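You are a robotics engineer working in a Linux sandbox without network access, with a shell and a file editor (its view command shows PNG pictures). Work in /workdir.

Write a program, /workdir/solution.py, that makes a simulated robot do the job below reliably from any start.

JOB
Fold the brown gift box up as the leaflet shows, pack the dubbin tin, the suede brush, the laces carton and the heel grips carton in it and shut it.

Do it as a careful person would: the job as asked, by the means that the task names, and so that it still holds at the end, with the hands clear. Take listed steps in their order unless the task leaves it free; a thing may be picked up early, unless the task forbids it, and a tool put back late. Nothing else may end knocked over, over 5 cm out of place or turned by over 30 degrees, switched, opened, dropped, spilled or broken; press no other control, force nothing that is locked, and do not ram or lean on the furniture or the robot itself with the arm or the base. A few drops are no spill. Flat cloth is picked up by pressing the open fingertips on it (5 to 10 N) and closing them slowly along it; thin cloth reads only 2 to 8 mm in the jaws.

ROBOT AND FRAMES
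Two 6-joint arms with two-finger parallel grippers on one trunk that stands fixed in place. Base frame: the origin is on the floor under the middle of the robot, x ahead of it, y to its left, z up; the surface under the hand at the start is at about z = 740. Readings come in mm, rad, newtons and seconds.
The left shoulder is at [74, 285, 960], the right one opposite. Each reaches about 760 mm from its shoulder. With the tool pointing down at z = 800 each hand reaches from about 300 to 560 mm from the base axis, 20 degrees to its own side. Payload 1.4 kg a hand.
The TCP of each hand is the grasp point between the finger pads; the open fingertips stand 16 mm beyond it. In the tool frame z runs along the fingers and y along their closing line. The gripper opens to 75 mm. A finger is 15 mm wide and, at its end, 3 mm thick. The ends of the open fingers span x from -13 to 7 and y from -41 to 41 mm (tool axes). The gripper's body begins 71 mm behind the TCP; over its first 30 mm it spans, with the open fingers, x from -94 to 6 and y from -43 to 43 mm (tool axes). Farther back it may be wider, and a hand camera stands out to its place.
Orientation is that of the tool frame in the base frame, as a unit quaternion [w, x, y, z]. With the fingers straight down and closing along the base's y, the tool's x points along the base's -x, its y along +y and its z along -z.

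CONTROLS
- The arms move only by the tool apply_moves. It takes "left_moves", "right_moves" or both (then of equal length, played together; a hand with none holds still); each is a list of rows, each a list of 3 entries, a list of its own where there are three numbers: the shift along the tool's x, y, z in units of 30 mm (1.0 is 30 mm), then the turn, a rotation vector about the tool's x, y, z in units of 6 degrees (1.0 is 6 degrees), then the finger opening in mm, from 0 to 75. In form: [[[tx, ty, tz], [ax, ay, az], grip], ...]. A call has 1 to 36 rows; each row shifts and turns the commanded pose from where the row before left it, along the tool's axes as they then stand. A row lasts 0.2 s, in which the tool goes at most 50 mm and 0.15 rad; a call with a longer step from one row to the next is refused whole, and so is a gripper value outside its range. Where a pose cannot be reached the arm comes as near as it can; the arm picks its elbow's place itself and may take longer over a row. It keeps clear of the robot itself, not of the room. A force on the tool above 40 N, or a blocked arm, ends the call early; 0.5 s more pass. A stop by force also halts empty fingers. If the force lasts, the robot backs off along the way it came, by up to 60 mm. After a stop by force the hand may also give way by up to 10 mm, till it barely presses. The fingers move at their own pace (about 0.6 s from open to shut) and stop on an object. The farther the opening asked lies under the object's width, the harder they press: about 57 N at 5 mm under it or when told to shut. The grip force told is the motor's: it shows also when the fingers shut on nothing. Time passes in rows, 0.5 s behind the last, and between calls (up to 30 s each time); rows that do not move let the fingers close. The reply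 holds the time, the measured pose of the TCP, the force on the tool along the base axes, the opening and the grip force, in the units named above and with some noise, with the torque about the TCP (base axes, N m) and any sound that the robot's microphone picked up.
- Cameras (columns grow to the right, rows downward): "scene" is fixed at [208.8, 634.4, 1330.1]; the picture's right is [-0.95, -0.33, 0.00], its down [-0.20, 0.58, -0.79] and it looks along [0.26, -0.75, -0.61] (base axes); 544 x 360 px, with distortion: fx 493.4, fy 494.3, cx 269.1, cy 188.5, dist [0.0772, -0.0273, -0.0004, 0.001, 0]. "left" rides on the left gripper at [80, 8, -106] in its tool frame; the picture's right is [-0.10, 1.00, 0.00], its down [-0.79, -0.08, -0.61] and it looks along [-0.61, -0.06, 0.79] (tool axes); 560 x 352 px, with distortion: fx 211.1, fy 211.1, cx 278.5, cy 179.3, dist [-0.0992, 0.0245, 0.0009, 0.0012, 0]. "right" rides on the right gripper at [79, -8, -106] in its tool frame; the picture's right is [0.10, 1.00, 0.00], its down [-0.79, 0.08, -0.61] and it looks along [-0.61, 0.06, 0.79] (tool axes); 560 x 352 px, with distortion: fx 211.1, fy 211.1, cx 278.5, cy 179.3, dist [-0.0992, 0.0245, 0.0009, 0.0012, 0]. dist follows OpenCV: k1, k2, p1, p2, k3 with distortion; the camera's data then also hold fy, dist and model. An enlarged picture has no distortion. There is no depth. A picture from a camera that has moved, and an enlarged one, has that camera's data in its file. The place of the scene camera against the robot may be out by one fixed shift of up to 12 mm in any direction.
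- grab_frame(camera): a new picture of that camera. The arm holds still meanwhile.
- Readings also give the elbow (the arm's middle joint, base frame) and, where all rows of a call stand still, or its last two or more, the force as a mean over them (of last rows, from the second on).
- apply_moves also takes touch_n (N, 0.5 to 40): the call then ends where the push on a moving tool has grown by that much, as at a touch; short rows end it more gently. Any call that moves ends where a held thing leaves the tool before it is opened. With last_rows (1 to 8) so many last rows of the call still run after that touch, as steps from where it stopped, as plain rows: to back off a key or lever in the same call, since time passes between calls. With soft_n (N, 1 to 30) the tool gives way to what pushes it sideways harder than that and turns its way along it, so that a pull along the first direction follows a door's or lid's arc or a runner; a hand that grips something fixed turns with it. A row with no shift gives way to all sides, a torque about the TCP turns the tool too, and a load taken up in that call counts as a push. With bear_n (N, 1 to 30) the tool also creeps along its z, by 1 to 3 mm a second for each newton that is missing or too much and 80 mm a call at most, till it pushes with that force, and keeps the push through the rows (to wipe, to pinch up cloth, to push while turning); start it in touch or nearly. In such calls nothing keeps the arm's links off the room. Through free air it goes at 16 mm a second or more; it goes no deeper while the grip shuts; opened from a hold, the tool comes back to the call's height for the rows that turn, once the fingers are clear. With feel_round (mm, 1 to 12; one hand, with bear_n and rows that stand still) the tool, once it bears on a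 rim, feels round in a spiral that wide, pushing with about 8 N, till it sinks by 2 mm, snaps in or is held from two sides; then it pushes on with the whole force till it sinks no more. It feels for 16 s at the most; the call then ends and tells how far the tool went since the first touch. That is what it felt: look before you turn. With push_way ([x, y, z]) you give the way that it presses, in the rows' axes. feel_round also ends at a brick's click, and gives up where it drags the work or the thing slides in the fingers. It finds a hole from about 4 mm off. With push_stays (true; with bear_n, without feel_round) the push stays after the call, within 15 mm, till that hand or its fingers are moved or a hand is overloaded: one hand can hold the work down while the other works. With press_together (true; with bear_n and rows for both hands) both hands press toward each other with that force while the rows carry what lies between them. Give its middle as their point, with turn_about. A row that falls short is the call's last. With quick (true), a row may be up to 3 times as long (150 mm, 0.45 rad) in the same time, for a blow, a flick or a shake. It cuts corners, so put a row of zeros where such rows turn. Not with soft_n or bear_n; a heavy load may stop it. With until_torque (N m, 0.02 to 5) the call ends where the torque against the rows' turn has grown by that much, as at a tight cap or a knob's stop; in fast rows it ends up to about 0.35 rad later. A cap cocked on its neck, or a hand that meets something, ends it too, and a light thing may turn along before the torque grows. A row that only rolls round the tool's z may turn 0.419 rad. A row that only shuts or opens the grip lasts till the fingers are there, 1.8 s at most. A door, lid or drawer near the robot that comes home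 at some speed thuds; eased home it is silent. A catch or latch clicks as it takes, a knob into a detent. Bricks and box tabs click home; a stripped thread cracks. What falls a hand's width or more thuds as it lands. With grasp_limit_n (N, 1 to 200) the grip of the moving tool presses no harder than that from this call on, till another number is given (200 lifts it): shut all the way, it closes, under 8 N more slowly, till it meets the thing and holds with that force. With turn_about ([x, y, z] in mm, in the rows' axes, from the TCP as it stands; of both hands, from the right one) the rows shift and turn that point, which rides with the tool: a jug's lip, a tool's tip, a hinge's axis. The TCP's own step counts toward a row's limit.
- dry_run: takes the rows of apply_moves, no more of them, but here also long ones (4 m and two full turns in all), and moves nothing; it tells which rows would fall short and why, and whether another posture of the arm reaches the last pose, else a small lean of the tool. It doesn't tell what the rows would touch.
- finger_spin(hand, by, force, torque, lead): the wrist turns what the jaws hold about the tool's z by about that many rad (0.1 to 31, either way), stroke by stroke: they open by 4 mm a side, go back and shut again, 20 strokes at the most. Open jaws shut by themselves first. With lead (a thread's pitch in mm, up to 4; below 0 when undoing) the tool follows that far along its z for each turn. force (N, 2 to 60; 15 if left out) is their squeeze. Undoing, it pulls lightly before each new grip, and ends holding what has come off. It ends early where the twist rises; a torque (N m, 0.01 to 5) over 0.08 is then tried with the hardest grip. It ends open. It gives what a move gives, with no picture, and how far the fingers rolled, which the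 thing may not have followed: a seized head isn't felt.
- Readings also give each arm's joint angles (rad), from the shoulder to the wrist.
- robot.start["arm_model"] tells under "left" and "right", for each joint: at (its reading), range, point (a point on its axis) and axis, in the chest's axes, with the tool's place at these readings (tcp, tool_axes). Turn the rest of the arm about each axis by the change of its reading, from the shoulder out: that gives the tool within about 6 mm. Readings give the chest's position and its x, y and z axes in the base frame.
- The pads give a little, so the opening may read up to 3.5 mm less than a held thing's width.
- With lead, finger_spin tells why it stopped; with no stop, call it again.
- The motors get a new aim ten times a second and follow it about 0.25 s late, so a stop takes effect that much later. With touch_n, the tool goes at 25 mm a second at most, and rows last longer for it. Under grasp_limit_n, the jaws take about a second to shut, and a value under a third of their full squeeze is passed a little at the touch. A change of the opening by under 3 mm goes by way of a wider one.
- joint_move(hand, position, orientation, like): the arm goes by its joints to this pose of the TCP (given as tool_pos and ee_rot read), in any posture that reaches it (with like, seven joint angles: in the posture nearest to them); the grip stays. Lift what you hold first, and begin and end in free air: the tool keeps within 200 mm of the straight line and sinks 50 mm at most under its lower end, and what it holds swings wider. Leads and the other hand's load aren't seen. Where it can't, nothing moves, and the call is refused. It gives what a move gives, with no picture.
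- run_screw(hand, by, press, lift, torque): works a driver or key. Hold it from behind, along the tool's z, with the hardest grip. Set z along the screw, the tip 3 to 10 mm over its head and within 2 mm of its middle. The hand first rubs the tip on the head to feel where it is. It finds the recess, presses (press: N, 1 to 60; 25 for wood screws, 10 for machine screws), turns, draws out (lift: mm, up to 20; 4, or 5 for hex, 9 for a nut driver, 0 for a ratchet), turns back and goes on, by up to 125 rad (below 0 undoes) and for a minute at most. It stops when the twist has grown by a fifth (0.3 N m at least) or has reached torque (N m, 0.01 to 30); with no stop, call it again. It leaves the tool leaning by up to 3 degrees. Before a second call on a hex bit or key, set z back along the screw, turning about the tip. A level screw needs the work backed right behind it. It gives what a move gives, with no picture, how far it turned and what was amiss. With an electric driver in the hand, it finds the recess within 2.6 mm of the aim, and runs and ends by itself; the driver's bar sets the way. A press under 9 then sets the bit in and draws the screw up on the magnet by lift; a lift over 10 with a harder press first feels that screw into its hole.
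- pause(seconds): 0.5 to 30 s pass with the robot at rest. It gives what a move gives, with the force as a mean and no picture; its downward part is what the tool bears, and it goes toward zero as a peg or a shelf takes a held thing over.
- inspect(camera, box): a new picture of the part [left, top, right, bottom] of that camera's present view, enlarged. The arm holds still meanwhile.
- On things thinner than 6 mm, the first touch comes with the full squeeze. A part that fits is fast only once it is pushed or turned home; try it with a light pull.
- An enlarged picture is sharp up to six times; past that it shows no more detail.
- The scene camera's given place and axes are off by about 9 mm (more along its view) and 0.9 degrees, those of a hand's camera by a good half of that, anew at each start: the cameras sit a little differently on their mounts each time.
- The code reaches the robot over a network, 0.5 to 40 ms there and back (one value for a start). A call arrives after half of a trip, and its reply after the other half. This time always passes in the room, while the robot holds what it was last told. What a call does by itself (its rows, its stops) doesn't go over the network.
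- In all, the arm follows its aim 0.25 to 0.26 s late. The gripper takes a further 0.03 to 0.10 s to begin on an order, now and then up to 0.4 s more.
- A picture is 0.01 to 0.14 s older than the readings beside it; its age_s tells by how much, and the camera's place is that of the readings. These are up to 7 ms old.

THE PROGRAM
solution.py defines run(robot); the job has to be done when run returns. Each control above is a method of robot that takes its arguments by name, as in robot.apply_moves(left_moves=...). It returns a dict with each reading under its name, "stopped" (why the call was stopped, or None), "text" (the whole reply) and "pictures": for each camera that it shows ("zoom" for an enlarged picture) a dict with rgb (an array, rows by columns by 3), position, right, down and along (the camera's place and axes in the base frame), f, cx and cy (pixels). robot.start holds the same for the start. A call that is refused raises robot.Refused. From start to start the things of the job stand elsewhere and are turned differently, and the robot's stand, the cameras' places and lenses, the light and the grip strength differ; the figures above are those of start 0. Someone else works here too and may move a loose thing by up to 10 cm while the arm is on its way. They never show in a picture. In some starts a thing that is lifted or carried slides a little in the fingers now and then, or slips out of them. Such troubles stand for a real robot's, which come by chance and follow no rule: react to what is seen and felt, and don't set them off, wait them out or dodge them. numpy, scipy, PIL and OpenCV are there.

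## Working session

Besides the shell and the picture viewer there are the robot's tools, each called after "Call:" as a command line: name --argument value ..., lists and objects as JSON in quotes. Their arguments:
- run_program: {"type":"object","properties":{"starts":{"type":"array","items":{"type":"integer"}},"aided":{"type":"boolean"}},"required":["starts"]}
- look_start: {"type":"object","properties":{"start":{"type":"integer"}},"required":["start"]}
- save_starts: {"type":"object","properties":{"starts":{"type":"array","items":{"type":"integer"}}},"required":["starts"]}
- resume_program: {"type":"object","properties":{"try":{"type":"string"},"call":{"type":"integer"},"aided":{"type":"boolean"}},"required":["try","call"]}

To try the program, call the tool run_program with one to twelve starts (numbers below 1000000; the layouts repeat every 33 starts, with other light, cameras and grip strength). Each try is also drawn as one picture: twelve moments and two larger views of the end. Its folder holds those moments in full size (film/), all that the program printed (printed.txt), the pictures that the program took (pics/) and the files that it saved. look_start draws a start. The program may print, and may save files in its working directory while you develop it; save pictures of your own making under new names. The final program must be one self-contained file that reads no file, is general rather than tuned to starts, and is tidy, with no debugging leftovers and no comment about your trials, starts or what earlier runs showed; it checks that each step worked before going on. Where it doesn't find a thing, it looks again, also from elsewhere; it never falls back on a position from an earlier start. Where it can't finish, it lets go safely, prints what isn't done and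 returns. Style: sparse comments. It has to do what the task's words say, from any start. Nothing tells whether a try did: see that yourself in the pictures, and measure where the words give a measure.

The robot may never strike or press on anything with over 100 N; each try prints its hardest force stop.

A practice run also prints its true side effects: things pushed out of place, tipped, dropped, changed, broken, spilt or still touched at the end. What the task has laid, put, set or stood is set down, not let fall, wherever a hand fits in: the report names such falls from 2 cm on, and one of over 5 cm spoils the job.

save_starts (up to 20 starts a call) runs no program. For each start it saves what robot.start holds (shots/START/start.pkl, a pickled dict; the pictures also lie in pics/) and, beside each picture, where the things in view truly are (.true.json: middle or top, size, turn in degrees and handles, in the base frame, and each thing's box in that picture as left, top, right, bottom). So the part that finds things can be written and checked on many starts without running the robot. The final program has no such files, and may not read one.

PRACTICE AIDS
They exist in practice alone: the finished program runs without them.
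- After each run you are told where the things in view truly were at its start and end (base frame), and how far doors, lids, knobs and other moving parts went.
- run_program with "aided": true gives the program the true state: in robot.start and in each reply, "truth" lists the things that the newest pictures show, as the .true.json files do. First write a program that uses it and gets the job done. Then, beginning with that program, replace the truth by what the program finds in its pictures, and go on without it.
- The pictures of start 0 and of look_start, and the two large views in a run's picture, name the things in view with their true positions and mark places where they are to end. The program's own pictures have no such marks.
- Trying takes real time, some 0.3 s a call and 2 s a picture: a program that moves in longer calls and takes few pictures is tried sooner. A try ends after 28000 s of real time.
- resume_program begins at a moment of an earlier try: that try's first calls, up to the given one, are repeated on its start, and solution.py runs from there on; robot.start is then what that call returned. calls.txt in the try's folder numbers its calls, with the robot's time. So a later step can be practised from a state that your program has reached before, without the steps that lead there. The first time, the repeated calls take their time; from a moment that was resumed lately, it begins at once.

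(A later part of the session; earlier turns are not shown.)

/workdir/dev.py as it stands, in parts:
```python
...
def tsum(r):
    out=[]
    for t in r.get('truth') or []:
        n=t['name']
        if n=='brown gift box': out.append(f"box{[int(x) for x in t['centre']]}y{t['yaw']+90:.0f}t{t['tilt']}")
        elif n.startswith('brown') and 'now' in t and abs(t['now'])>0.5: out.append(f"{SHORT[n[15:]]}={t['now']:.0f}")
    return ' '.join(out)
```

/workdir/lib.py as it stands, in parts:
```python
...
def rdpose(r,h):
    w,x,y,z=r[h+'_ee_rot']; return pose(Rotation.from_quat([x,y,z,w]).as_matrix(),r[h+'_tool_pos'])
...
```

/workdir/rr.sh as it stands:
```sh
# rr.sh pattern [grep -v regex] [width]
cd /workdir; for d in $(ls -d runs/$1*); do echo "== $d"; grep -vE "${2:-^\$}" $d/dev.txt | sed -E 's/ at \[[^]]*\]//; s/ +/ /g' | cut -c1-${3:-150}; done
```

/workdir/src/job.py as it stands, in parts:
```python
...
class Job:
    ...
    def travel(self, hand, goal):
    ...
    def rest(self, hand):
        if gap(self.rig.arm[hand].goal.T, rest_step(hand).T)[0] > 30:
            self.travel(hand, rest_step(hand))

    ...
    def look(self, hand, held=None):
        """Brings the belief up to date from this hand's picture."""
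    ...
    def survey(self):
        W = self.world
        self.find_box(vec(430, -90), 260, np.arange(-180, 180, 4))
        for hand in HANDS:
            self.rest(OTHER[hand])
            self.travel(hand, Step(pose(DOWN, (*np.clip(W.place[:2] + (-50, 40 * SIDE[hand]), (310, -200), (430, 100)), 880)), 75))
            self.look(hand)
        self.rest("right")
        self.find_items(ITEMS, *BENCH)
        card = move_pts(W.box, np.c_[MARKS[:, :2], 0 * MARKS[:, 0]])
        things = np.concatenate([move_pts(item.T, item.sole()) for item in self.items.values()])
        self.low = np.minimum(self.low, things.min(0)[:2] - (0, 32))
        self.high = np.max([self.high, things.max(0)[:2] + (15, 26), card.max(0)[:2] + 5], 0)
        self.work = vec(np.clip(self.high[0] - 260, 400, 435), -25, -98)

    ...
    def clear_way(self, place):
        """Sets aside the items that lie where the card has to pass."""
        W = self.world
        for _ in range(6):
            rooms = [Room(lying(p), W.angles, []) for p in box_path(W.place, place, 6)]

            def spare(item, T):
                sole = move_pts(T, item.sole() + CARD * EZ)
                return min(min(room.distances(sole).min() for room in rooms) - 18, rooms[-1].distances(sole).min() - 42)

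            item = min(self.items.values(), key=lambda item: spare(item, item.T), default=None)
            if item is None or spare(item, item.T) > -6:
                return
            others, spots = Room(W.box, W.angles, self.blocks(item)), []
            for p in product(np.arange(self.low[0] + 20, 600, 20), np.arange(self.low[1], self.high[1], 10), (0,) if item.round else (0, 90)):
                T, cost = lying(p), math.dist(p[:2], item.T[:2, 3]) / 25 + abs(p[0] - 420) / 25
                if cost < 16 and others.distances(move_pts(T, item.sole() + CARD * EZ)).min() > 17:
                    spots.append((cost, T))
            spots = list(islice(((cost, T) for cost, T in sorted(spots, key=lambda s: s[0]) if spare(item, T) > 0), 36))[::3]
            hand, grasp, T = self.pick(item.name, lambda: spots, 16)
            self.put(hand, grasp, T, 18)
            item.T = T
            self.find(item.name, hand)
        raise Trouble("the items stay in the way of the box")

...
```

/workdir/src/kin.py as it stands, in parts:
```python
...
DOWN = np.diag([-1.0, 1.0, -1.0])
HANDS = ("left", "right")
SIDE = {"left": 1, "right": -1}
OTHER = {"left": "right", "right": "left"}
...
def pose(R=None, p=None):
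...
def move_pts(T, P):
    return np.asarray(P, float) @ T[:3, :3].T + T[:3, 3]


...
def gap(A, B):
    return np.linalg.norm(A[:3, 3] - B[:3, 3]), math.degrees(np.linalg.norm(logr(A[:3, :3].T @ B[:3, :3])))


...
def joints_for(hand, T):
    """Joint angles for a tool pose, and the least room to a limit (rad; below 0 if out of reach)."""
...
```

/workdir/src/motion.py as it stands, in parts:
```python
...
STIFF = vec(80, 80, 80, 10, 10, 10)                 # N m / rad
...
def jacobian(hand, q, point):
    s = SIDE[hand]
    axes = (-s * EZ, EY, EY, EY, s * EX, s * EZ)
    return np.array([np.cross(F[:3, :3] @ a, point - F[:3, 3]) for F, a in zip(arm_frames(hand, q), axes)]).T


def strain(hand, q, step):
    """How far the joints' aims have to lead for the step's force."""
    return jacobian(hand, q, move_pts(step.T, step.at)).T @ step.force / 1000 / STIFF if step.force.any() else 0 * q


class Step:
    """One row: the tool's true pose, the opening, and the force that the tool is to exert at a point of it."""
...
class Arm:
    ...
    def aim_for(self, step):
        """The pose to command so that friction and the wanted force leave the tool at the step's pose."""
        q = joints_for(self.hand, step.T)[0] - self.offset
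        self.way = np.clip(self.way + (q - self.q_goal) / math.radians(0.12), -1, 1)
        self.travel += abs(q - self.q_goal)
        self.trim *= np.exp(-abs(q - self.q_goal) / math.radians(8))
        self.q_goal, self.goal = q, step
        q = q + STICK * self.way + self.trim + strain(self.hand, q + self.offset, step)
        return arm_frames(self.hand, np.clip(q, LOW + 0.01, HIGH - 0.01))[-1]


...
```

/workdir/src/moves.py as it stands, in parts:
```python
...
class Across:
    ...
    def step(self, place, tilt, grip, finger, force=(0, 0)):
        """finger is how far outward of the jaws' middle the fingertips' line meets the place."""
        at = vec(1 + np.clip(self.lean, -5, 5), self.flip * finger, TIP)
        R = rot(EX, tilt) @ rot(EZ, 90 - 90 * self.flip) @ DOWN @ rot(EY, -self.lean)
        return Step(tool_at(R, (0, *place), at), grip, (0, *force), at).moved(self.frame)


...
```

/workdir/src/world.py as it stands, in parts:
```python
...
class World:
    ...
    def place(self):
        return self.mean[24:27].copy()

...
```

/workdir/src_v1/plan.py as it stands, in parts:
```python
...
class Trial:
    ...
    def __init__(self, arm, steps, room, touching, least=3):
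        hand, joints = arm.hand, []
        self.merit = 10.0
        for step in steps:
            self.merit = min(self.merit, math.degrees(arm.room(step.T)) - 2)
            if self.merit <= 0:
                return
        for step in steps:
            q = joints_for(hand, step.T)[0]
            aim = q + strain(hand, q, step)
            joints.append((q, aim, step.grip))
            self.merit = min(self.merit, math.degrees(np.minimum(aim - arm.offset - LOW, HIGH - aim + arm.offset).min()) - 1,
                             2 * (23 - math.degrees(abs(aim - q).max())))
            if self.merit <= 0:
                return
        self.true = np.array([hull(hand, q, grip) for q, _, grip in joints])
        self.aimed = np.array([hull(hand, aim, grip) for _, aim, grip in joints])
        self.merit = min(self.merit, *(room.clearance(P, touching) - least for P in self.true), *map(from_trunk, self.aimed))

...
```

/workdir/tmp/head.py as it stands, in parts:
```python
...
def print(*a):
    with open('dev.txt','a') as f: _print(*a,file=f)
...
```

Call:
run_program --starts '[0,2,3,8]' --aided true

```text
start 0: the program ran to its end; ended at 320 s after 161 calls; force stops 0; side effects: none; picture: runs/073_start0/film.png
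truly, at the start (base frame, mm): brown gift box middle [367.0, -118.0, 741.0], turned -68.0 degrees; dubbin tin middle [206.0, 142.0, 751.0], turned -173.0 degrees; brown gift box inside top [369.0, -118.0, 743.0], turned -68.0 degrees; suede brush middle [353.0, 160.0, 753.0], turned -151.0 degrees; laces carton middle [397.0, -375.0, 749.0], turned -166.0 degrees; heel grips carton middle [220.0, -340.0, 749.0], turned -87.0 degrees; brown gift box left side middle [321.0, -4.0, 741.0], turned to 0.0 degrees (shut 90.0, open 0.0); brown gift box left front ear middle [237.0, -39.0, 741.0], turned to -0.0 degrees (shut 90.0, open 0.0); brown gift box left back ear middle [404.0, 29.0, 741.0], turned to 0.0 degrees (shut 90.0, open 0.0); brown gift box right front ear middle [329.0, -267.0, 741.0], turned to -0.0 degrees (shut 90.0, open 0.0); brown gift box right side middle [414.0, -233.0, 741.0], turned to 0.0 degrees (shut 90.0, open 0.0); brown gift box front wall middle [285.0, -152.0, 741.0], turned to -0.0 degrees (shut 90.0, open 0.0); brown gift box wall top middle [262.0, -161.0, 741.0], turned to -0.0 degrees (shut 90.0, open 0.0); brown gift box inner wall middle [239.0, -170.0, 741.0], turned to 0.0 degrees (shut 90.0, open 0.0); brown gift box left lid wing middle [488.0, 52.0, 741.0], turned to 0.0 degrees (shut 90.0, open 0.0); brown gift box back wall middle [450.0, -85.0, 741.0], turned to -0.0 degrees (shut 90.0, open 0.0)
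truly, at the end (base frame, mm): brown gift box middle [369.0, -122.0, 742.0], turned -68.0 degrees; dubbin tin middle [206.0, 142.0, 751.0], turned -173.0 degrees; brown gift box inside top [370.0, -122.0, 743.0], turned -68.0 degrees; suede brush middle [353.0, 160.0, 753.0], turned -151.0 degrees; laces carton middle [397.0, -375.0, 749.0], turned -166.0 degrees; heel grips carton middle [220.0, -340.0, 749.0], turned -87.0 degrees; brown gift box right side middle [408.0, -220.0, 763.0], turned to 81.5 degrees (shut 90.0, open 0.0); brown gift box right front ear middle [323.0, -254.0, 763.0], turned to -0.6 degrees (shut 90.0, open 0.0); brown gift box right back ear middle [490.0, -187.0, 763.0], turned to -0.6 degrees (shut 90.0, open 0.0); brown gift box front wall middle [286.0, -156.0, 742.0], turned to 0.0 degrees (shut 90.0, open 0.0); brown gift box back wall middle [451.0, -89.0, 742.0], turned to 0.0 degrees (shut 90.0, open 0.0); brown gift box wall top middle [263.0, -165.0, 742.0], turned to -0.0 degrees (shut 90.0, open 0.0); toe stop middle [385.0, 362.0, 769.0], turned -90.0 degrees; brown gift box inner wall middle [240.0, -174.0, 742.0], turned to -0.0 degrees (shut 90.0, open 0.0); brown gift box right lid wing middle [574.0, -161.0, 742.0], turned to 0.0 degrees (shut 90.0, open 0.0); brown gift box left side middle [330.0, -26.0, 763.0], turned to 82.4 degrees (shut 90.0, open 0.0)
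truly, parts that move: brown gift box left side turns from 90 (shut) to 0 (open) degrees: 0 at the start, 0 to 138.7 on the way, 82.4 at the end; brown gift box left front ear turns from 90 (shut) to 0 (open) degrees: -0 at the start, -9 to 0.2 on the way, 0.2 at the end; brown gift box left back ear turns from 90 (shut) to 0 (open) degrees: 0 at the start, -9 to 0.2 on the way, 0.2 at the end; brown gift box right front ear turns from 90 (shut) to 0 (open) degrees: -0 at the start, -5.2 to 0.1 on the way, -0.6 at the end; brown gift box right side turns from 90 (shut) to 0 (open) degrees: 0 at the start, 0 to 136.9 on the way, 81.5 at the end; brown gift box front wall turns from 90 (shut) to 0 (open) degrees: -0 at the start, -0 to 0.1 on the way, 0 at the end; brown gift box wall top turns from 90 (shut) to 0 (open) degrees: -0 at the start, -0 to -0 on the way, -0 at the end; brown gift box inner wall turns from 90 (shut) to 0 (open) degrees: 0 at the start, 0 to 0 on the way, -0 at the end
ALL DONE 161 386

start 2: the program ran to its end; ended at 281 s after 142 calls; force stops 0; side effects: gift is still touched; gift right side is still touched; picture: runs/073_start2/film.png
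truly, at the start (base frame, mm): brown gift box middle [529.0, 11.0, 741.0], turned 100.0 degrees; dubbin tin middle [568.0, 205.0, 751.0], turned 102.0 degrees; brown gift box inside top [528.0, 11.0, 743.0], turned 100.0 degrees; suede brush middle [381.0, 218.0, 753.0], turned -1.0 degrees; laces carton middle [486.0, -385.0, 749.0], turned 43.0 degrees; heel grips carton middle [382.0, -383.0, 749.0], turned -152.0 degrees; skate wheel middle [392.0, 407.0, 776.0], turned 0.0 degrees; skate wheel middle [392.0, 327.0, 776.0], turned 0.0 degrees; brown gift box left lid wing middle [374.0, -130.0, 741.0], turned to 0.0 degrees (shut 90.0, open 0.0); blue barrel cushion middle [473.0, 422.0, 754.0], turned -90.0 degrees; brown gift box lid flap middle [280.0, -31.0, 741.0], turned to -0.0 degrees (shut 90.0, open 0.0); yellow cone cushion middle [473.0, 367.0, 754.0], turned -90.0 degrees; thumb nut middle [473.0, 312.0, 756.0], turned -90.0 degrees; brown gift box lid middle [358.0, -18.0, 741.0], turned to 0.0 degrees (shut 90.0, open 0.0); brown gift box left back ear middle [462.0, -125.0, 741.0], turned to 0.0 degrees (shut 90.0, open 0.0); cushion washer middle [538.0, 422.0, 760.0], turned -90.0 degrees
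truly, at the end (base frame, mm): brown gift box middle [529.0, 11.0, 741.0], turned 99.0 degrees; dubbin tin middle [568.0, 205.0, 751.0], turned 102.0 degrees; brown gift box inside top [527.0, 10.0, 743.0], turned 99.0 degrees; suede brush middle [381.0, 218.0, 753.0], turned -1.0 degrees; laces carton middle [486.0, -385.0, 749.0], turned 43.0 degrees; heel grips carton middle [382.0, -383.0, 749.0], turned -152.0 degrees; brown gift box right side middle [512.0, 114.0, 763.0], turned to 80.4 degrees (shut 90.0, open 0.0); brown gift box right back ear middle [424.0, 100.0, 763.0], turned to 0.1 degrees (shut 90.0, open 0.0); brown gift box right front ear middle [602.0, 129.0, 763.0], turned to 0.1 degrees (shut 90.0, open 0.0); brown gift box back wall middle [441.0, -4.0, 742.0], turned to 0.1 degrees (shut 90.0, open 0.0); brown gift box front wall middle [617.0, 25.0, 742.0], turned to 0.3 degrees (shut 90.0, open 0.0); brown gift box wall top middle [641.0, 29.0, 742.0], turned to -0.0 degrees (shut 90.0, open 0.0); brown gift box inner wall middle [665.0, 33.0, 742.0], turned to -0.0 degrees (shut 90.0, open 0.0); brown gift box right lid wing middle [337.0, 94.0, 742.0], turned to 0.0 degrees (shut 90.0, open 0.0); brown gift box lid middle [358.0, -18.0, 742.0], turned to -0.1 degrees (shut 90.0, open 0.0); brown gift box left side middle [546.0, -93.0, 763.0], turned to 81.1 degrees (shut 90.0, open 0.0)
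truly, parts that move: brown gift box left lid wing turns from 90 (shut) to 0 (open) degrees: 0 at the start, 0 to 0 on the way, 0 at the end; brown gift box lid flap turns from 90 (shut) to 0 (open) degrees: -0 at the start, -0 to -0 on the way, -0 at the end; brown gift box lid turns from 90 (shut) to 0 (open) degrees: 0 at the start, -0.3 to 0 on the way, -0.1 at the end; brown gift box left back ear turns from 90 (shut) to 0 (open) degrees: 0 at the start, -4.5 to 0.1 on the way, -0.8 at the end; brown gift box back wall turns from 90 (shut) to 0 (open) degrees: -0 at the start, -0 to 0.3 on the way, 0.1 at the end; brown gift box right back ear turns from 90 (shut) to 0 (open) degrees: 0 at the start, 0 to 0.1 on the way, 0.1 at the end; brown gift box right lid wing turns from 90 (shut) to 0 (open) degrees: 0 at the start, 0 to 0 on the way, 0 at the end; brown gift box right side turns from 90 (shut) to 0 (open) degrees: 0 at the start, 0 to 94 on the way, 80.4 at the end
TROUBLE in side-1 139 Trouble('stopped in row 5 (left hand): the arm was blocked (hand on something outside); the commanded pose is now the measured one')

start 3: the program ran to its end; ended at 9 s after 8 calls; force stops 0; side effects: none; picture: runs/073_start3/film.png
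truly, at the start (base frame, mm): brown gift box middle [437.0, -162.0, 741.0], turned -68.0 degrees; dubbin tin middle [456.0, 93.0, 751.0], turned 79.0 degrees; brown gift box inside top [439.0, -161.0, 743.0], turned -68.0 degrees; suede brush middle [573.0, 135.0, 753.0], turned 148.0 degrees; laces carton middle [389.0, -449.0, 749.0], turned 77.0 degrees; heel grips carton middle [566.0, -340.0, 749.0], turned -28.0 degrees; skate wheel middle [342.0, 357.0, 776.0], turned 0.0 degrees; skate wheel middle [342.0, 277.0, 776.0], turned 0.0 degrees; brown gift box wall top middle [332.0, -205.0, 741.0], turned to -0.0 degrees (shut 90.0, open 0.0); brown gift box front wall middle [355.0, -196.0, 741.0], turned to -0.0 degrees (shut 90.0, open 0.0); brown gift box inner wall middle [309.0, -214.0, 741.0], turned to 0.0 degrees (shut 90.0, open 0.0); brown gift box right front ear middle [400.0, -310.0, 741.0], turned to -0.0 degrees (shut 90.0, open 0.0); blue barrel cushion middle [423.0, 372.0, 754.0], turned -90.0 degrees; yellow cone cushion middle [423.0, 317.0, 754.0], turned -90.0 degrees; brown gift box right side middle [484.0, -276.0, 741.0], turned to 0.0 degrees (shut 90.0, open 0.0); thumb nut middle [423.0, 262.0, 756.0], turned -90.0 degrees
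truly, at the end (base frame, mm): brown gift box middle [437.0, -162.0, 741.0], turned -68.0 degrees; dubbin tin middle [456.0, 93.0, 751.0], turned 79.0 degrees; brown gift box inside top [439.0, -161.0, 743.0], turned -68.0 degrees; suede brush middle [573.0, 135.0, 753.0], turned 148.0 degrees; laces carton middle [389.0, -449.0, 749.0], turned 77.0 degrees; heel grips carton middle [566.0, -340.0, 749.0], turned -28.0 degrees; skate wheel middle [342.0, 357.0, 776.0], turned 0.0 degrees; brown gift box inner wall middle [309.0, -214.0, 741.0], turned to 0.0 degrees (shut 90.0, open 0.0); brown gift box wall top middle [332.0, -205.0, 741.0], turned to -0.0 degrees (shut 90.0, open 0.0); brown gift box front wall middle [355.0, -196.0, 741.0], turned to -0.0 degrees (shut 90.0, open 0.0); brown gift box right front ear middle [400.0, -310.0, 741.0], turned to -0.0 degrees (shut 90.0, open 0.0); skate wheel middle [342.0, 277.0, 776.0], turned 0.0 degrees; blue barrel cushion middle [423.0, 372.0, 754.0], turned -90.0 degrees; yellow cone cushion middle [423.0, 317.0, 754.0], turned -90.0 degrees; thumb nut middle [423.0, 262.0, 756.0], turned -90.0 degrees; brown gift box left front ear middle [306.0, -83.0, 741.0], turned to -0.0 degrees (shut 90.0, open 0.0)
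truly, parts that move: brown gift box wall top turns from 90 (shut) to 0 (open) degrees: -0 at the start, -0 to -0 on the way, -0 at the end; brown gift box front wall turns from 90 (shut) to 0 (open) degrees: -0 at the start, -0 to -0 on the way, -0 at the end; brown gift box inner wall turns from 90 (shut) to 0 (open) degrees: 0 at the start, 0 to 0 on the way, 0 at the end; brown gift box right front ear turns from 90 (shut) to 0 (open) degrees: -0 at the start, -0 to -0 on the way, -0 at the end; brown gift box right side turns from 90 (shut) to 0 (open) degrees: 0 at the start, 0 to 0 on the way, 0 at the end; brown gift box left front ear turns from 90 (shut) to 0 (open) degrees: -0 at the start, -0 to -0 on the way, -0 at the end
TROUBLE in survey 5 Trouble('no free way for the left hand')

start 8: the program ran to its end; ended at 9 s after 8 calls; force stops 0; side effects: none; picture: runs/073_start8/film.png
truly, at the start (base frame, mm): brown gift box middle [491.0, -52.0, 741.0], turned -114.0 degrees; dubbin tin middle [548.0, 264.0, 751.0], turned -113.0 degrees; brown gift box inside top [492.0, -52.0, 743.0], turned -114.0 degrees; suede brush middle [343.0, 126.0, 753.0], turned -96.0 degrees; laces carton middle [432.0, -267.0, 749.0], turned -87.0 degrees; heel grips carton middle [474.0, -380.0, 749.0], turned -24.0 degrees; brown gift box right front ear middle [357.0, -127.0, 741.0], turned to -0.0 degrees (shut 90.0, open 0.0); brown gift box right side middle [441.0, -164.0, 741.0], turned to 0.0 degrees (shut 90.0, open 0.0); brown gift box inner wall middle [364.0, 5.0, 741.0], turned to 0.0 degrees (shut 90.0, open 0.0); brown gift box wall top middle [386.0, -5.0, 741.0], turned to -0.0 degrees (shut 90.0, open 0.0); brown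 gift box front wall middle [409.0, -15.0, 741.0], turned to -0.0 degrees (shut 90.0, open 0.0); brown gift box left front ear middle [457.0, 98.0, 741.0], turned to -0.0 degrees (shut 90.0, open 0.0); brown gift box right back ear middle [522.0, -200.0, 741.0], turned to 0.0 degrees (shut 90.0, open 0.0); brown gift box left side middle [541.0, 61.0, 741.0], turned to 0.0 degrees (shut 90.0, open 0.0); brown gift box back wall middle [572.0, -88.0, 741.0], turned to -0.0 degrees (shut 90.0, open 0.0); brown gift box right lid wing middle [606.0, -226.0, 741.0], turned to 0.0 degrees (shut 90.0, open 0.0)
truly, at the end (base frame, mm): brown gift box middle [491.0, -52.0, 741.0], turned -114.0 degrees; dubbin tin middle [548.0, 264.0, 751.0], turned -113.0 degrees; brown gift box inside top [492.0, -52.0, 743.0], turned -114.0 degrees; suede brush middle [343.0, 126.0, 753.0], turned -96.0 degrees; laces carton middle [432.0, -267.0, 749.0], turned -87.0 degrees; heel grips carton middle [474.0, -380.0, 749.0], turned -24.0 degrees; brown gift box inner wall middle [364.0, 5.0, 741.0], turned to 0.0 degrees (shut 90.0, open 0.0); brown gift box wall top middle [386.0, -5.0, 741.0], turned to -0.0 degrees (shut 90.0, open 0.0); brown gift box right front ear middle [357.0, -127.0, 741.0], turned to -0.0 degrees (shut 90.0, open 0.0); brown gift box front wall middle [409.0, -15.0, 741.0], turned to -0.0 degrees (shut 90.0, open 0.0); brown gift box left front ear middle [457.0, 98.0, 741.0], turned to -0.0 degrees (shut 90.0, open 0.0); brown gift box right side middle [441.0, -164.0, 741.0], turned to 0.0 degrees (shut 90.0, open 0.0); brown gift box left side middle [541.0, 61.0, 741.0], turned to 0.0 degrees (shut 90.0, open 0.0); brown gift box right back ear middle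 [522.0, -200.0, 741.0], turned to 0.0 degrees (shut 90.0, open 0.0); skate wheel middle [392.0, 377.0, 776.0], turned 0.0 degrees; brown gift box back wall middle [572.0, -88.0, 741.0], turned to -0.0 degrees (shut 90.0, open 0.0)
truly, parts that move: brown gift box right front ear turns from 90 (shut) to 0 (open) degrees: -0 at the start, -0 to -0 on the way, -0 at the end; brown gift box right side turns from 90 (shut) to 0 (open) degrees: 0 at the start, 0 to 0 on the way, 0 at the end; brown gift box inner wall turns from 90 (shut) to 0 (open) degrees: 0 at the start, 0 to 0 on the way, 0 at the end; brown gift box wall top turns from 90 (shut) to 0 (open) degrees: -0 at the start, -0 to -0 on the way, -0 at the end; brown gift box front wall turns from 90 (shut) to 0 (open) degrees: -0 at the start, -0 to -0 on the way, -0 at the end; brown gift box left front ear turns from 90 (shut) to 0 (open) degrees: -0 at the start, -0 to -0 on the way, -0 at the end; brown gift box right back ear turns from 90 (shut) to 0 (open) degrees: 0 at the start, 0 to 0 on the way, 0 at the end; brown gift box left side turns from 90 (shut) to 0 (open) degrees: 0 at the start, 0 to 0 on the way, 0 at the end
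TROUBLE in survey 5 Trouble('no free way for the left hand')
```

```bash
cd /workdir && sh rr.sh 073 'CKPT' 170
```

```text
== runs/073_start0
mount left [ 81.4 7.1 -106.3] 0.59
mount right [ 79. -6.1 -101.1] 0.62
search [(134, 0.54), (61, 0.44), (125, 0.54), (-71, 0.17), (-71, 0.18), (-50, 0.17), (62, 0.44), (-27, 0.25), (136, 0.53), (120, 0.54), (41, 0.43), (60, 0.44), (22, 0.45)
6 look left ok q=0.49 n=281 d[9, 12]+2 box[367, -118, 741]y22t0
9 look right ok q=0.52 n=316 d[7, 13]+1 box[367, -118, 741]y22t0
14 look left ok q=0.47 n=253 d[7, 14]+2 box[367, -118, 741]y22t0
14 look right ok q=0.52 n=180 d[6, 13]+1 box[367, -118, 741]y22t0
 seen laces carton [0.21, 0.33, 407.3, -359.64, 15.0]
 seen heel grips carton [0.24, 0.36, 231.0, -327.14, 94.0]
 seen suede brush [0.19, 0.31, 348.7, 171.41, 32.0]
 seen dubbin tin [0.12, 0.24, 203.5, 148.91, 0.0]
18 look left ok q=0.51 n=329 d[5, 13]+2 box[367, -118, 741]y22t0
18 look right ok q=0.52 n=304 d[4, 12]+2 box[367, -118, 741]y22t0
 seen dubbin tin [0.12, 0.24, 203.5, 148.91, 0.0]
22 look left ok q=0.55 n=182 d[3, 12]+2 box[367, -118, 741]y22t0
22 look right ok q=0.54 n=205 d[4, 12]+2 box[367, -118, 741]y22t0
 seen dubbin tin [0.12, 0.24, 203.5, 148.91, 0.0]
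26 look left ok q=0.48 n=321 d[4, 13]+2 box[367, -118, 741]y22t0
26 look right ok q=0.52 n=326 d[3, 13]+2 box[367, -118, 741]y22t0
 seen dubbin tin [0.29, 0.29, 202.8, 147.14, 0.0]
 item dubbin tin [-3.2 5.1] -7
 item suede brush [-4.3 11.4] 3
 item laces carton [10.3 15.4] 1
 item heel grips carton [11. 12.9] 1
[ 175.8 -440. ] [651.6 233.1] [400. -25. -98.]
way ('side', 1) 10.0 right 1 0 [ 0. 101.5 1.5]
30 look right ok q=0.51 n=228 d[2, 11]+2 box[367, -118, 741]y22t0
32 look right ok q=0.47 n=167 d[2, 11]+2 box[367, -118, 741]y22t0
 rest 0 foot 26 slant -2.0 span -3.7 outward -2.8 11.1
 most 45 w 57.2 shut 30.9
41 tipped err [-1.5 0.3 -1.7] F [ 1. 2.8 22.9] w 57.2 8.3 box[367, -117, 741]y22t0 Ls=43
45 look right ok q=0.49 n=208 d[1, 10]+2 box[367, -117, 741]y22t0 Ls=20
 rest 18 foot 27 slant -2.0 span 0.9 outward -3.7 12.1
 most 63 w 54.4 shut 33.3
54 tipped err [-2.7 -0.8 -5.2] F [ 3.3 1.6 24.6] w 54.4 6.2 box[367, -118, 741]y22t0 Ls=65
58 look right ok q=0.47 n=212 d[1, 11]+2 box[367, -118, 741]y22t0 Ls=35
 rest 35 foot 33 slant -2.0 span -8.9 outward -8.7 5.0
 most 92 w 37.6 shut 38.0
67 tipped err [-5.2 -5.8 -6.3] F [-0.3 0.6 27. ] w 37.6 0.1 box[367, -118, 741]y22t0 Ls=103
71 look right ok q=0.47 n=211 d[0, 12]+2 box[367, -118, 741]y22t0 Ls=58
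 rest 58 foot 42 slant -2.0 span -12.5 outward -11.8 2.3
 most 180 w 29.9 shut 29.1
80 tipped err [-4.1 -3.6 -5. ] F [-1.5 0.8 28.8] w 29.9 7.2 box[367, -117, 741]y22t0 Ls=138 Lbe=-7 Lfe=-7
82 curled err [-4.1 -3.6 -5. ] F [ 0.8 0.4 28.3] w 29.5 6.5 box[367, -117, 741]y22t0 Ls=139 Lbe=-9 Lfe=-9
86 look right ok q=0.46 n=216 d[0, 10]+2 box[367, -117, 741]y22t0 Ls=83
way ('side', -1) 10.0 right -1 0 [ 0. -101.5 1.5]
89 look right ok q=0.51 n=233 d[1, 7]+3 box[367, -117, 741]y22t0
91 look right ok q=0.48 n=176 d[1, 7]+3 box[367, -117, 741]y22t0
 rest 0 foot 26 slant -2.0 span -2.7 outward -0.3 10.9
 most 46 w 33.5 shut 31.8
100 tipped err [-1.2 6.5 -6.4] F [-0.5 -0.3 23.5] w 33.5 0.0 box[369, -122, 741]y22t0 Rs=13 Ls=83
104 look right ok q=0.47 n=221 d[-1, 9]+3 box[369, -122, 741]y22t0 Rs=13
 rest 13 foot 27 slant -2.0 span 0.5 outward -5.4 9.4
 most 56 w 59.9 shut 32.5
113 tipped err [-4.4 0.8 -2.6] F [-0.6 -2. 24.4] w 59.9 7.9 box[369, -122, 741]y22t0 Rs=52 Ls=82
117 look right ok q=0.46 n=239 d[-1, 8]+2 !Rs~20 box[369, -122, 741]y22t0 Rs=26
 rest 20 foot 28 slant -2.0 span -3.5 outward -6.6 11.9
 most 65 w 39.4 shut 33.6
126 tipped err [ 7.3 4.7 -4.6] F [-3.9 -1.2 24.3] w 39.4 0.0 box[369, -122, 741]y22t0 Rs=89
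130 look right ok q=0.50 n=215 d[0, 7]+2 box[369, -122, 741]y22t0 Rs=54
 rest 53 foot 41 slant -2.0 span -12.5 outward -9.5 0.9
 most 180 w 29.3 shut 28.7
139 tipped err [ 4.3 1.5 -2.3] F [-3.7 -1.5 25.9] w 29.3 0.1 box[369, -122, 741]y22t0 Rs=132 Ls=82
141 curled err [ 4.3 1.5 -2.3] F [-3. -2. 26.3] w 29.3 0.0 box[369, -122, 741]y22t0 Rs=132 Ls=82
145 look right ok q=0.48 n=218 d[2, 6]+2 box[368, -122, 741]y22t0 Rs=78 Ls=82
 rest 78 foot 42 slant -2.0 span -1.4 outward -13.4 0.3
 most 180 w 29.9 shut 29.1
154 tipped err [-0.6 3.5 -3. ] F [-2. -2.4 25.2] w 29.9 5.0 box[369, -122, 741]y22t0 Rs=137 Rbe=-5 Rfe=-5 Ls=82
156 curled err [-0.5 3.5 -3. ] F [-2.2 -1.7 24.9] w 29.7 4.5 box[369, -122, 741]y22t0 Rs=137 Rbe=-5 Rfe=-5 Ls=82
160 look right ok q=0.48 n=226 d[2, 6]+2 box[369, -122, 742]y22t0 Rs=82 Rfe=-1 Rbe=-1 Ls=82
== runs/073_start2
mount left [ 83.8 8.4 -109.1] 0.47
mount right [ 78.7 -7.2 -108. ] 0.65
search [(67, 0.6), (-29, 0.22), (175, 0.6), (-46, 0.25), (-62, 0.17), (172, 0.59), (-31, 0.23), (-57, 0.18), (-27, 0.27), (167, 0.58), (82, 0.59), (-28, 0.21), (37, 0.46)
6 look left ok q=0.42 n=241 d[-3, -3]-1 box[529, 11, 741]y190t0
9 look right ok q=0.46 n=247 d[-5, -6]-1 box[529, 11, 741]y190t0
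14 look left ok q=0.51 n=280 d[-5, -6]-1 box[529, 11, 741]y190t0
14 look right ok q=0.45 n=47 d[-5, -7]-1 box[529, 11, 741]y190t0
 seen laces carton [0.26, 0.38, 477.5, -388.94, 41.0]
 seen heel grips carton [0.2, 0.32, 375.7, -386.44, 28.0]
 seen suede brush [0.17, 0.29, 379.8, 211.41, 0.0]
 seen dubbin tin [0.26, 0.38, 564.5, 196.44, 0.0]
 item dubbin tin [-3.5 -8.6] 78
 item suede brush [-1.2 -6.6] 1
 item laces carton [-8.5 -3.9] -2
 item heel grips carton [-6.3 -3.4] 0
[ 310. -456.9] [697. 251.4] [435. -25. -98.]
way ('side', 1) 7.3 right -1 20 [ 35. 101.5 1.5]
18 look right ok q=0.43 n=219 d[-6, -8]-1 box[529, 11, 741]y190t0
20 look right ok q=0.43 n=205 d[-6, -8]-1 box[529, 11, 741]y190t0
 rest 0 foot 26 slant -2.0 span -2.9 outward -2.6 7.9
 most 45 w 33.4 shut 31.6
29 tipped err [ 4.1 -2.2 -12. ] F [-0.6 -0.4 23.8] w 33.4 0.1 box[530, 9, 741]y189t0 Ls=12
33 look right ok q=0.47 n=213 d[-7, -8]+0 box[529, 9, 741]y189t0 Ls=12
 rest 12 foot 26 slant -2.0 span 0.6 outward -5.7 9.4
 most 55 w 54.7 shut 32.4
42 tipped err [ 5.6 1.3 -8.5] F [ 2.5 3. 24.5] w 54.7 7.6 box[530, 8, 741]y189t0 Ls=53
46 look right ok q=0.46 n=216 d[-7, -9]-0 box[529, 9, 741]y189t0 Ls=27
 rest 25 foot 29 slant -2.0 span -0.5 outward -6.1 10.3
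 most 73 w 36.5 shut 34.9
53 tipped err [ 7.3 -5.2 -12.3] F [ 0.4 -0.8 23.5] w 36.5 0.0 box[530, 8, 741]y189t0 Ls=95
57 look right ok q=0.47 n=222 d[-8, -9]-0 box[530, 8, 741]y189t0 Ls=54
 rest 53 foot 41 slant -2.0 span -14.2 outward -8.2 2.4
 most 180 w 28.5 shut 28.4
66 tipped err [ 4. -3.5 -7.7] F [ 3.1 2.6 24.6] w 28.5 1.4 box[530, 7, 741]y189t0 Ls=134
68 curled err [ 4. -3.5 -7.7] F [ 2.9 3. 25.1] w 28.5 0.7 box[530, 7, 741]y189t0 Ls=134
72 look right ok q=0.45 n=221 d[-8, -9]-0 box[530, 7, 741]y189t0 Ls=80
 rest 79 foot 42 slant -2.0 span -0.2 outward -12.3 0.1
 most 180 w 29.3 shut 29.1
81 tipped err [ 8.2 -2.9 -8.3] F [-1.6 0.5 24.4] w 29.3 5.0 box[530, 5, 741]y189t0 Ls=136 Lbe=-4 Lfe=-4
83 curled err [ 8.1 -2.9 -8.5] F [-2.2 -0.4 24.8] w 29.3 5.0 box[530, 5, 741]y189t0 Ls=136 Lbe=-4 Lfe=-4
87 look right ok q=0.44 n=221 d[-8, -8]-0 box[530, 5, 741]y189t0 Ls=81 Lbe=-1 Lfe=-1
way ('side', -1) 7.0 left 1 30 [ 0. -101.5 1.5]
91 look left ok q=0.40 n=211 d[-6, -10]-1 box[530, 5, 741]y189t0
93 look left ok q=0.43 n=193 d[-6, -10]-1 box[530, 5, 741]y189t0
 rest 0 foot 26 slant -2.0 span -7.8 outward 1.6 7.3
 most 42 w 29.3 shut 27.2
102 tipped err [ 7.6 0.7 -9.4] F [-0.4 0.3 23.6] w 29.3 0.1 box[529, 9, 741]y189t0 Rs=10 Ls=81
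106 look left ok q=0.40 n=202 d[-6, -13]-1 box[529, 10, 741]y189t0 Rs=10
 rest 9 foot 26 slant -2.0 span 1.4 outward -3.5 11.7
 most 52 w 59.7 shut 32.2
115 tipped err [ 7.3 -1.2 -6. ] F [ 2.5 -3.3 25.5] w 59.7 5.3 box[529, 10, 741]y189t0 Rs=55 Ls=81
119 look left ok q=0.41 n=207 d[-6, -12]-1 box[529, 10, 741]y189t0 Rs=28
 rest 27 foot 30 slant -2.0 span -1.6 outward -5.8 5.9
 most 75 w 36.9 shut 35.3
128 tipped err [ 6.7 -2.7 -8.8] F [-0.4 -0.2 25.2] w 36.9 0.0 box[529, 10, 741]y189t0 Rs=91 Ls=81
132 look left ok q=0.41 n=209 d[-6, -11]-1 box[529, 10, 741]y189t0 Rs=52
TROUBLE stopped in row 5 (left hand): the arm was blocked (hand on something outside); the commanded pose is now the measured one [' self.do(hand, *[way.stand(first, 75 i
140 box[529, 11, 741]y189t0 Rs=78 Ls=81
141 box[529, 11, 741]y189t0 Rs=78 Ls=81
142 box[529, 11, 741]y189t0 Rs=80 Ls=81
== runs/073_start3
mount left [ 78. 9. -110.3] 0.27
mount right [ 73.5 -7.7 -94.1] 0.53
search [(123, 0.53), (-61, 0.2), (-72, 0.25), (-81, 0.18), (-53, 0.23), (-59, 0.21), (124, 0.53), (14, 0.41), (15, 0.34), (49, 0.5), (125, 0.54), (44, 0.44), (11, 0.41), 
TROUBLE no free way for the left hand [' def survey(J): J.survey(); item_errs(J); print(J.low,J.high,J.work)', ' ~~~~~~~~^^', ' File "solution.py", line 1615, in survey',
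6 box[437, -162, 741]y22t0
7 box[437, -162, 741]y22t0
8 box[437, -162, 741]y22t0
== runs/073_start8
mount left [ 73.5 8.4 -100.1] 0.61
mount right [ 83.3 -10.4 -108.6] 0.66
search [(145, 0.56), (-55, 0.25), (15, 0.36), (-2, 0.31), (-37, 0.21), (-31, 0.23), (-40, 0.21), (145, 0.56), (-35, 0.14), (50, 0.56), (114, 0.56), (4, 0.33), (-51, 0.25)
TROUBLE no free way for the left hand [' def survey(J): J.survey(); item_errs(J); print(J.low,J.high,J.work)', ' ~~~~~~~~^^', ' File "solution.py", line 1615, in survey',
6 box[491, -52, 741]y-24t0
7 box[491, -52, 741]y-24t0
8 box[491, -52, 741]y-24t0
```

```bash
cd /workdir && cat > tmp/c1.py <<'E'
from lib import *
run=sys.argv[1]; h=sys.argv[2]; a,b=int(sys.argv[3]),int(sys.argv[4])
L=pickle.load(open(glob.glob(f'runs/{run}*')[0]+'/log.pkl','rb'))
for i in range(a,b+1):
    n,kw,r,C=L[i]
    if h+'_tool_pos' not in r: print(i,n,tsum(r)); continue
    T=rdpose(r,h); aim=C[h][0]
    q=joints_for(h,T)[0]; qa=joints_for(h,aim)[0]
    print(i,n,len(kw.get(h+'_moves',[])),'t',round(r['clock'],1),'pos',T[:3,3],'lead',np.round(gap(T,aim)),'dq',np.degrees(qa-q),'q',np.degrees(q).round(),'F',r[h+'_ft_force'],'w',r[h+'_gripper_width'],r['stopped'] and r['stopped'][:50])
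E
./py tmp/c1.py 073_start2 left 110 139; tail -3 runs/073_start2/calls.txt | cut -c1-400
```

```text
110 apply_moves 1 t 234.6 pos [504.6 122.5 770.3] lead [10.  1.] dq [-0.3  1.6 -1.3 -1.2  0.6 -0.6] q [ 26.  45.  94.  16. 108.  24.] F [-8.5, 4.3, 1.9] w 74.9 None
111 apply_moves 1 t 235.3 pos [508.5 117.  772.4] lead [9. 1.] dq [ 0.1  1.4 -1.  -1.  -0.8  0.7] q [ 26.  45.  93.  16. 108.  25.] F [-7.6, 4.4, 4.0] w 74.9 None
112 apply_moves 9 t 237.7 pos [496.7 119.6 750.2] lead [146.  26.] dq [-0.   8.8  5.1 11.1  0.5 -1.9] q [ 26.  47.  95.  15. 107.  25.] F [-0.2, 0.1, 25.6] w 74.9 None
113 apply_moves 5 t 239.2 pos [498.3 116.3 753.5] lead [141.  25.] dq [-0.1  8.6  4.7 11.5  1.7 -1.5] q [ 27.  48.  92.  17. 108.  25.] F [-2.3, 2.4, 23.9] w 68.4 None
114 apply_moves 12 t 242.2 pos [504.1  98.9 771. ] lead [117.  16.] dq [ 0.1  9.4  4.   1.3 -8.3  2. ] q [ 35.  64.  60.  50. 129.  28.] F [-2.9, 2.9, 25.5] w 59.7 None
115 grab_frame box[529, 10, 741]y189t0 Rs=55 Ls=81
116 pause 0 t 246.7 pos [504.2  99.  771. ] lead [117.  16.] dq [ 0.1  9.4  3.9  1.4 -8.3  2.2] q [ 35.  64.  60.  50. 129.  27.] F [-2.5, 2.9, 25.6] w 59.7 None
117 apply_moves 6 t 248.4 pos [500.4 120.7 759.2] lead [115.  21.] dq [-0.4  6.4  4.4  9.3 -2.1 -2.8] q [ 27.  48.  92.  18. 111.  23.] F [1.9, -2.0, 17.6] w 73.3 None
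118 apply_moves 11 t 251.2 pos [499.9 121.4 817. ] lead [17.  1.] dq [ 0.  -1.3 -1.5  1.8 -0.3  0.7] q [ 27.  40.  90.  27. 110.  23.] F [-0.4, 0.8, -3.4] w 73.3 None
119 grab_frame box[529, 10, 741]y189t0 Rs=28
120 apply_moves 3 t 252.5 pos [503.9 117.1 785.5] lead [11.  1.] dq [-0.2  1.3  0.5 -1.9 -0.7  0.5] q [ 26.  43.  93.  19. 107.  26.] F [0.4, -0.2, 3.4] w 73.3 None
121 apply_moves 2 t 253.4 pos [507.4 114.2 778.8] lead [14.  1.] dq [-0.2  1.3  0.9 -1.5 -0.4  0.3] q [ 26.  44.  93.  17. 107.  26.] F [1.1, -1.0, 3.2] w 73.3 None
122 apply_moves 1 t 254.3 pos [508.8 113.7 779.6] lead [8. 1.] dq [ 0.1  1.4 -0.9 -1.1  0.8 -0.7] q [ 26.  44.  93.  17. 107.  25.] F [-7.4, 3.8, 2.1] w 73.3 None
123 apply_moves 1 t 255.0 pos [508.4 116.6 779.3] lead [10.  2.] dq [-0.1  1.5 -1.   1.2  0.6 -0.7] q [ 26.  44.  93.  17. 108.  25.] F [-5.6, 3.1, 0.9] w 73.3 None
124 apply_moves 1 t 255.8 pos [506.1 117.7 777.9] lead [9. 2.] dq [-0.   1.6 -1.1  0.8 -0.5 -0.4] q [ 26.  44.  93.  17. 108.  25.] F [-6.8, 3.4, 2.0] w 73.3 None
125 apply_moves 10 t 258.3 pos [496.8 119.9 749.7] lead [145.  26.] dq [-0.1  9.   4.8 11.1  0.4 -2.7] q [ 26.  47.  95.  14. 107.  25.] F [-2.1, 0.0, 26.0] w 73.3 None
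126 apply_moves 5 t 259.8 pos [496.8 114.  751.7] lead [138.  25.] dq [ 0.1  8.7  4.1 11.8  1.5 -0.2] q [ 27.  48.  93.  17. 108.  26.] F [-2.7, 3.0, 24.0] w 65.4 None
127 apply_moves 12 t 262.8 pos [504.6  94.5 766.6] lead [116.  16.] dq [ 0.1  8.9  4.   0.8 -9.7  2. ] q [ 35.  66.  58.  51. 130.  30.] F [0.4, 0.3, 25.2] w 36.9 None
128 grab_frame box[529, 10, 741]y189t0 Rs=91 Ls=81
129 pause 0 t 267.3 pos [504.2  92.7 765.6] lead [115.  16.] dq [-0.1  8.9  3.7  1.2 -9.7  2. ] q [ 36.  66.  58.  51. 130.  30.] F [1.8, -0.7, 24.1] w 34.6 None
130 apply_moves 6 t 269.1 pos [498.3 124.5 760.3] lead [112.  20.] dq [-0.3  6.5  4.6  7.5 -3.6 -2.8] q [ 28.  48.  91.  20. 113.  25.] F [1.9, -1.7, 18.5] w 74.9 None
131 apply_moves 11 t 271.8 pos [499.8 122.6 816.6] lead [16.  1.] dq [ 0.  -1.5 -1.1  1.4 -0.4 -0.5] q [ 27.  40.  90.  27. 110.  24.] F [-0.2, -0.2, -3.0] w 74.9 None
132 grab_frame box[529, 10, 741]y189t0 Rs=52
133 apply_moves 3 t 273.1 pos [507.4 105.6 792. ] lead [13.  1.] dq [ 0.4  1.2  0.5 -1.4 -0.8  0.9] q [ 27.  44.  90.  21. 108.  27.] F [1.0, 1.1, 4.0] w 74.9 None
134 apply_moves 2 t 274.0 pos [508.7 103.7 784.4] lead [14.  1.] dq [ 0.3  1.4  0.4 -0.9 -0.5  0.6] q [ 27.  44.  91.  19. 107.  28.] F [1.0, 0.3, 2.2] w 74.9 None
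135 apply_moves 1 t 274.7 pos [506.5 103.5 784.2] lead [10.  2.] dq [ 0.3  1.7 -1.1  1.2  0.9 -0.8] q [ 28.  44.  91.  19. 108.  26.] F [-6.6, 3.9, 2.7] w 74.9 None
136 apply_moves 1 t 275.4 pos [506.  108.9 782.8] lead [8. 1.] dq [-0.2  1.7 -1.5  0.8  0.8 -0.4] q [ 27.  45.  91.  20. 108.  26.] F [-8.6, 4.7, 1.1] w 74.9 None
137 apply_moves 1 t 276.2 pos [508.4 105.6 784.5] lead [10.  1.] dq [ 0.1  1.5 -1.2 -1.3 -0.8 -0.3] q [ 27.  45.  90.  20. 108.  26.] F [-8.1, 4.0, 1.3] w 74.9 None
138 apply_moves 12 t 279.1 pos [498.7 107.7 751.3] lead [147.  26.] dq [ 0.   9.1  5.1 10.7  0.2 -2.7] q [ 28.  48.  92.  16. 108.  26.] F [1.6, -1.3, 26.2] w 74.9 None
139 apply_moves 5 t 281.4 pos [508.4  94.  760.2] lead [155.  28.] dq [-0.3  9.2  5.1 12.9  1.7 -2.1] q [ 28.  49.  89.  17. 108.  29.] F [1.8, -0.5, 3.2] w 47.1 stopped in row 5 (left hand): the arm was blocked 
140 281.4 s grab_frame
141 281.4 s grab_frame
142 281.4 s grab_frame
```

```bash
cd /workdir && cat > tmp/c2.py <<'E'
from lib import *
rows=[]
for d in sorted(glob.glob('runs/0[3-7]*')):
    try: L=pickle.load(open(d+'/log.pkl','rb'))
    except Exception as e: continue
    for i,(n,kw,r,C) in enumerate(L):
        if n!='apply_moves' or not isinstance(C,dict): continue
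        for h in HANDS:
            if h+'_moves' not in kw or h+'_tool_pos' not in r: continue
            try: aim=C[h][0]; T=rdpose(r,h); q=joints_for(h,T)[0]; qa=joints_for(h,aim)[0]
            except Exception: continue
            if np.shape(aim)!=(4,4): continue
            rows.append((d[5:],i,h,*gap(T,aim),np.degrees(qa-q),r['stopped'],len(kw[h+'_moves'])))
bl=[r for r in rows if r[6] and 'blocked' in r[6]]
for r in bl: print('B',r[0],r[1],r[2],round(r[3]),round(r[4]),r[5],r[6][:30],r[7])
ok=[r for r in rows if not r[6]]
for key,f in(('dist',lambda r:r[3]),('ang',lambda r:r[4]),('j4',lambda r:abs(r[5][3])),('j5',lambda r:abs(r[5][4])),('j2',lambda r:abs(r[5][1]))):
    print(key)
    for r in sorted(ok,key=f)[-4:]: print('  ',r[0],r[1],r[2],round(r[3]),round(r[4]),r[5])
E
./py tmp/c2.py
```

```text
B 056_start4 328 left 185 32 [ 1.6  9.8  6.5 12.3 14.7 -1.3] stopped in row 10 (left hand): 10
B 073_start2 139 left 155 28 [-0.3  9.2  5.1 12.9  1.7 -2.1] stopped in row 5 (left hand):  5
dist
   038_start4 119 right 143 28 [ -2.   -6.3   9.6  22.9 -11.2   2.4]
   073_start2 125 left 145 26 [-0.1  9.   4.8 11.1  0.4 -2.7]
   073_start2 112 left 146 26 [-0.   8.8  5.1 11.1  0.5 -1.9]
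   073_start2 138 left 147 26 [ 0.   9.1  5.1 10.7  0.2 -2.7]
ang
   073_start2 112 left 146 26 [-0.   8.8  5.1 11.1  0.5 -1.9]
   073_start2 125 left 145 26 [-0.1  9.   4.8 11.1  0.4 -2.7]
   073_start2 138 left 147 26 [ 0.   9.1  5.1 10.7  0.2 -2.7]
   038_start4 119 right 143 28 [ -2.   -6.3   9.6  22.9 -11.2   2.4]
j4
   059_start4 382 right 63 9 [  0.2   5.7   1.  -13.9  -0.9   3.3]
   051_start4 223 right 112 24 [ 3.4  9.6 -3.7 18.5  5.3 -3.6]
   049_start4 226 right 108 24 [ 3.5  8.8 -3.8 19.1  5.6 -3.4]
   038_start4 119 right 143 28 [ -2.   -6.3   9.6  22.9 -11.2   2.4]
j5
   033_start4 21 right 95 20 [  4.5  -2.   -2.7  -5.5 -16.9   5.2]
   038_start4 110 right 81 20 [  1.5  -4.4   8.4   5.5 -17.3  -1.7]
   038_start4 108 right 79 19 [  2.5  -3.7   6.8   2.4 -17.7  -0.1]
   066_start4 459 right 123 25 [ 0.7  7.8  2.8  7.1 19.  -2.8]
j2
   030_start4 42 right 53 6 [ 3.1  9.6 -2.  -1.6  0.5  1.9]
   038_start4 118 right 58 9 [ -2.7 -14.    5.2   9.3 -10.1   0.7]
   038_start4 129 right 66 10 [ -3.3 -14.9   3.1   9.7 -10.6   1.5]
   038_start4 98 right 65 12 [ -5.8 -16.7   2.1   8.  -12.4  -3.9]
```

```bash
cd /workdir && python3 - <<'E'
import re
p='src/job.py'; s=open(p).read()
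s=s.replace('''        for hand in HANDS:
            self.rest(OTHER[hand])
            self.travel(hand, Step(pose(DOWN, (*np.clip(W.place[:2] + (-50, 40 * SIDE[hand]), (310, -200), (430, 100)), 880)), 75))
            self.look(hand)
        self.rest("right")
''','')
s=s.replace("np.arange(self.low[0] + 20, 600, 20)","np.arange(self.low[0] + 45, 600, 20)")
open(p,'w').write(s)
p='src/motion.py'; s=open(p).read()
s=s.replace('''    """How far the joints' aims have to lead for the step's force."""
    return jacobian(hand, q, move_pts(step.T, step.at)).T @ step.force / 1000 / STIFF if step.force.any() else 0 * q
''','''    """How far the joints' aims have to lead for the step's force, and how far the tool's would; it counts as blocked at 150."""
    if not step.force.any():
        return 0 * q, 0.0
    J = jacobian(hand, q, move_pts(step.T, step.at))
    turns = J.T @ step.force / 1000 / STIFF
    lead = np.linalg.norm(J @ turns)
    return turns * min(1, 118 / lead), lead
''')
s=s.replace("strain(self.hand, q + self.offset, step)","strain(self.hand, q + self.offset, step)[0]")
open(p,'w').write(s)
p='src/plan.py'; s=open(p).read()
s=s.replace('''            aim = q + strain(hand, q, step)
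''','''            turns, lead = strain(hand, q, step)
            aim = q + turns
''').replace("2 * (23 - math.degrees(abs(aim - q).max())))","2 * (23 - math.degrees(abs(turns).max())), (150 - lead) / 4)")
open(p,'w').write(s)
E
cat > tmp/c3.py <<'E'
from lib import *
L=pickle.load(open(glob.glob('runs/073_start2')[0]+'/log.pkl','rb'))
for i in(112,125,138):
    aim,T,qg,way=L[i][3]['left']; q=joints_for('left',T)[0]
    print(strain('left',q,Step(T,75,(0,0,-24),(1,37,16))))
E
./py tmp/c3.py; time ./py tmp/f1.py 4 0 short; cat tmp/fake/4.txt tmp/fake/0.txt
```

```text
(array([ 0. ,  0.1,  0.1,  0.1, -0.1,  0. ]), np.float64(132.21744398826118))
(array([ 0. ,  0.1,  0.1,  0.1, -0.1,  0. ]), np.float64(132.3068266079496))
(array([ 0. ,  0.1,  0.1,  0.1, -0.1,  0. ]), np.float64(132.49767700635084))
4 shift: no free way for the left hand t=3 sides ['9.0', '10.0'] picks 3 shifts 1 work [400. -25. -98.] bounds [ 241.4 -440. ] [644.8 282.8]
0 heel grips carton: no free way for the heel grips carton t=2 sides ['10.0', '10.0'] picks 2 shifts 1 work [400. -25. -98.] bounds [ 179.2 -440. ] [649.6 225. ]
way ('side', 1) 9.0 left 1 10 [  0.  101.5   1.5]
way ('side', -1) 10.0 right -1 0 [   0.  -101.5    1.5]
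pick laces carton 4.3 right 0 0 [ 494. -262.] 38 [ 426.4 -370. ] 0
pick laces carton 4.3 right 0 0 [ 494. -262.] 38 [ 426.4 -370. ] 0
   carry 0 0.25 0
pick heel grips carton 2.8 right 0 0 [ 277. -295.] 24 [ 326.4 -360. ] 0
pick heel grips carton 2.8 right 0 0 [ 277. -295.] 24 [ 326.4 -360. ] 0
   carry 0 0.25 0
pick suede brush 5.2 left 0 0 [327. 188.] 8 [326.4 210. ] 0
pick suede brush 5.2 left 0 0 [327. 188.] 8 [326.4 210. ] 0
   carry 0 0.25 0
shift left [ -30.  -101.5    1.5] -1 20 [400. -25. -98.]
way ('side', 1) 10.0 right 1 0 [  0.  101.5   1.5]
way ('side', -1) 10.0 right -1 0 [   0.  -101.5    1.5]
pick suede brush 1.6 left 0 0 [353. 160.] 29 [464.2 190. ] 0
pick suede brush 1.6 left 0 0 [353. 160.] 29 [464.2 190. ] 0
   carry 0 0.25 0
shift left [-30.  101.5   1.5] 1 30 [400. -25. -98.]
pick laces carton 7.3 right -12 0 [ 397. -375.] 14 [352.  -50.6] -8
pick laces carton 7.3 right -12 0 [ 397. -375.] 14 [352.  -50.6] -8
   carry 110 0.25 0
pick heel grips carton 2.6 right 15 -9 [ 220. -340.] -87 [435.6 -59.3] -8
pick heel grips carton 2.6 right 15 -9 [ 220. -340.] -87 [435.6 -59.3] -8
real	0m3.557s
user	0m5.672s
sys	0m0.087s
```

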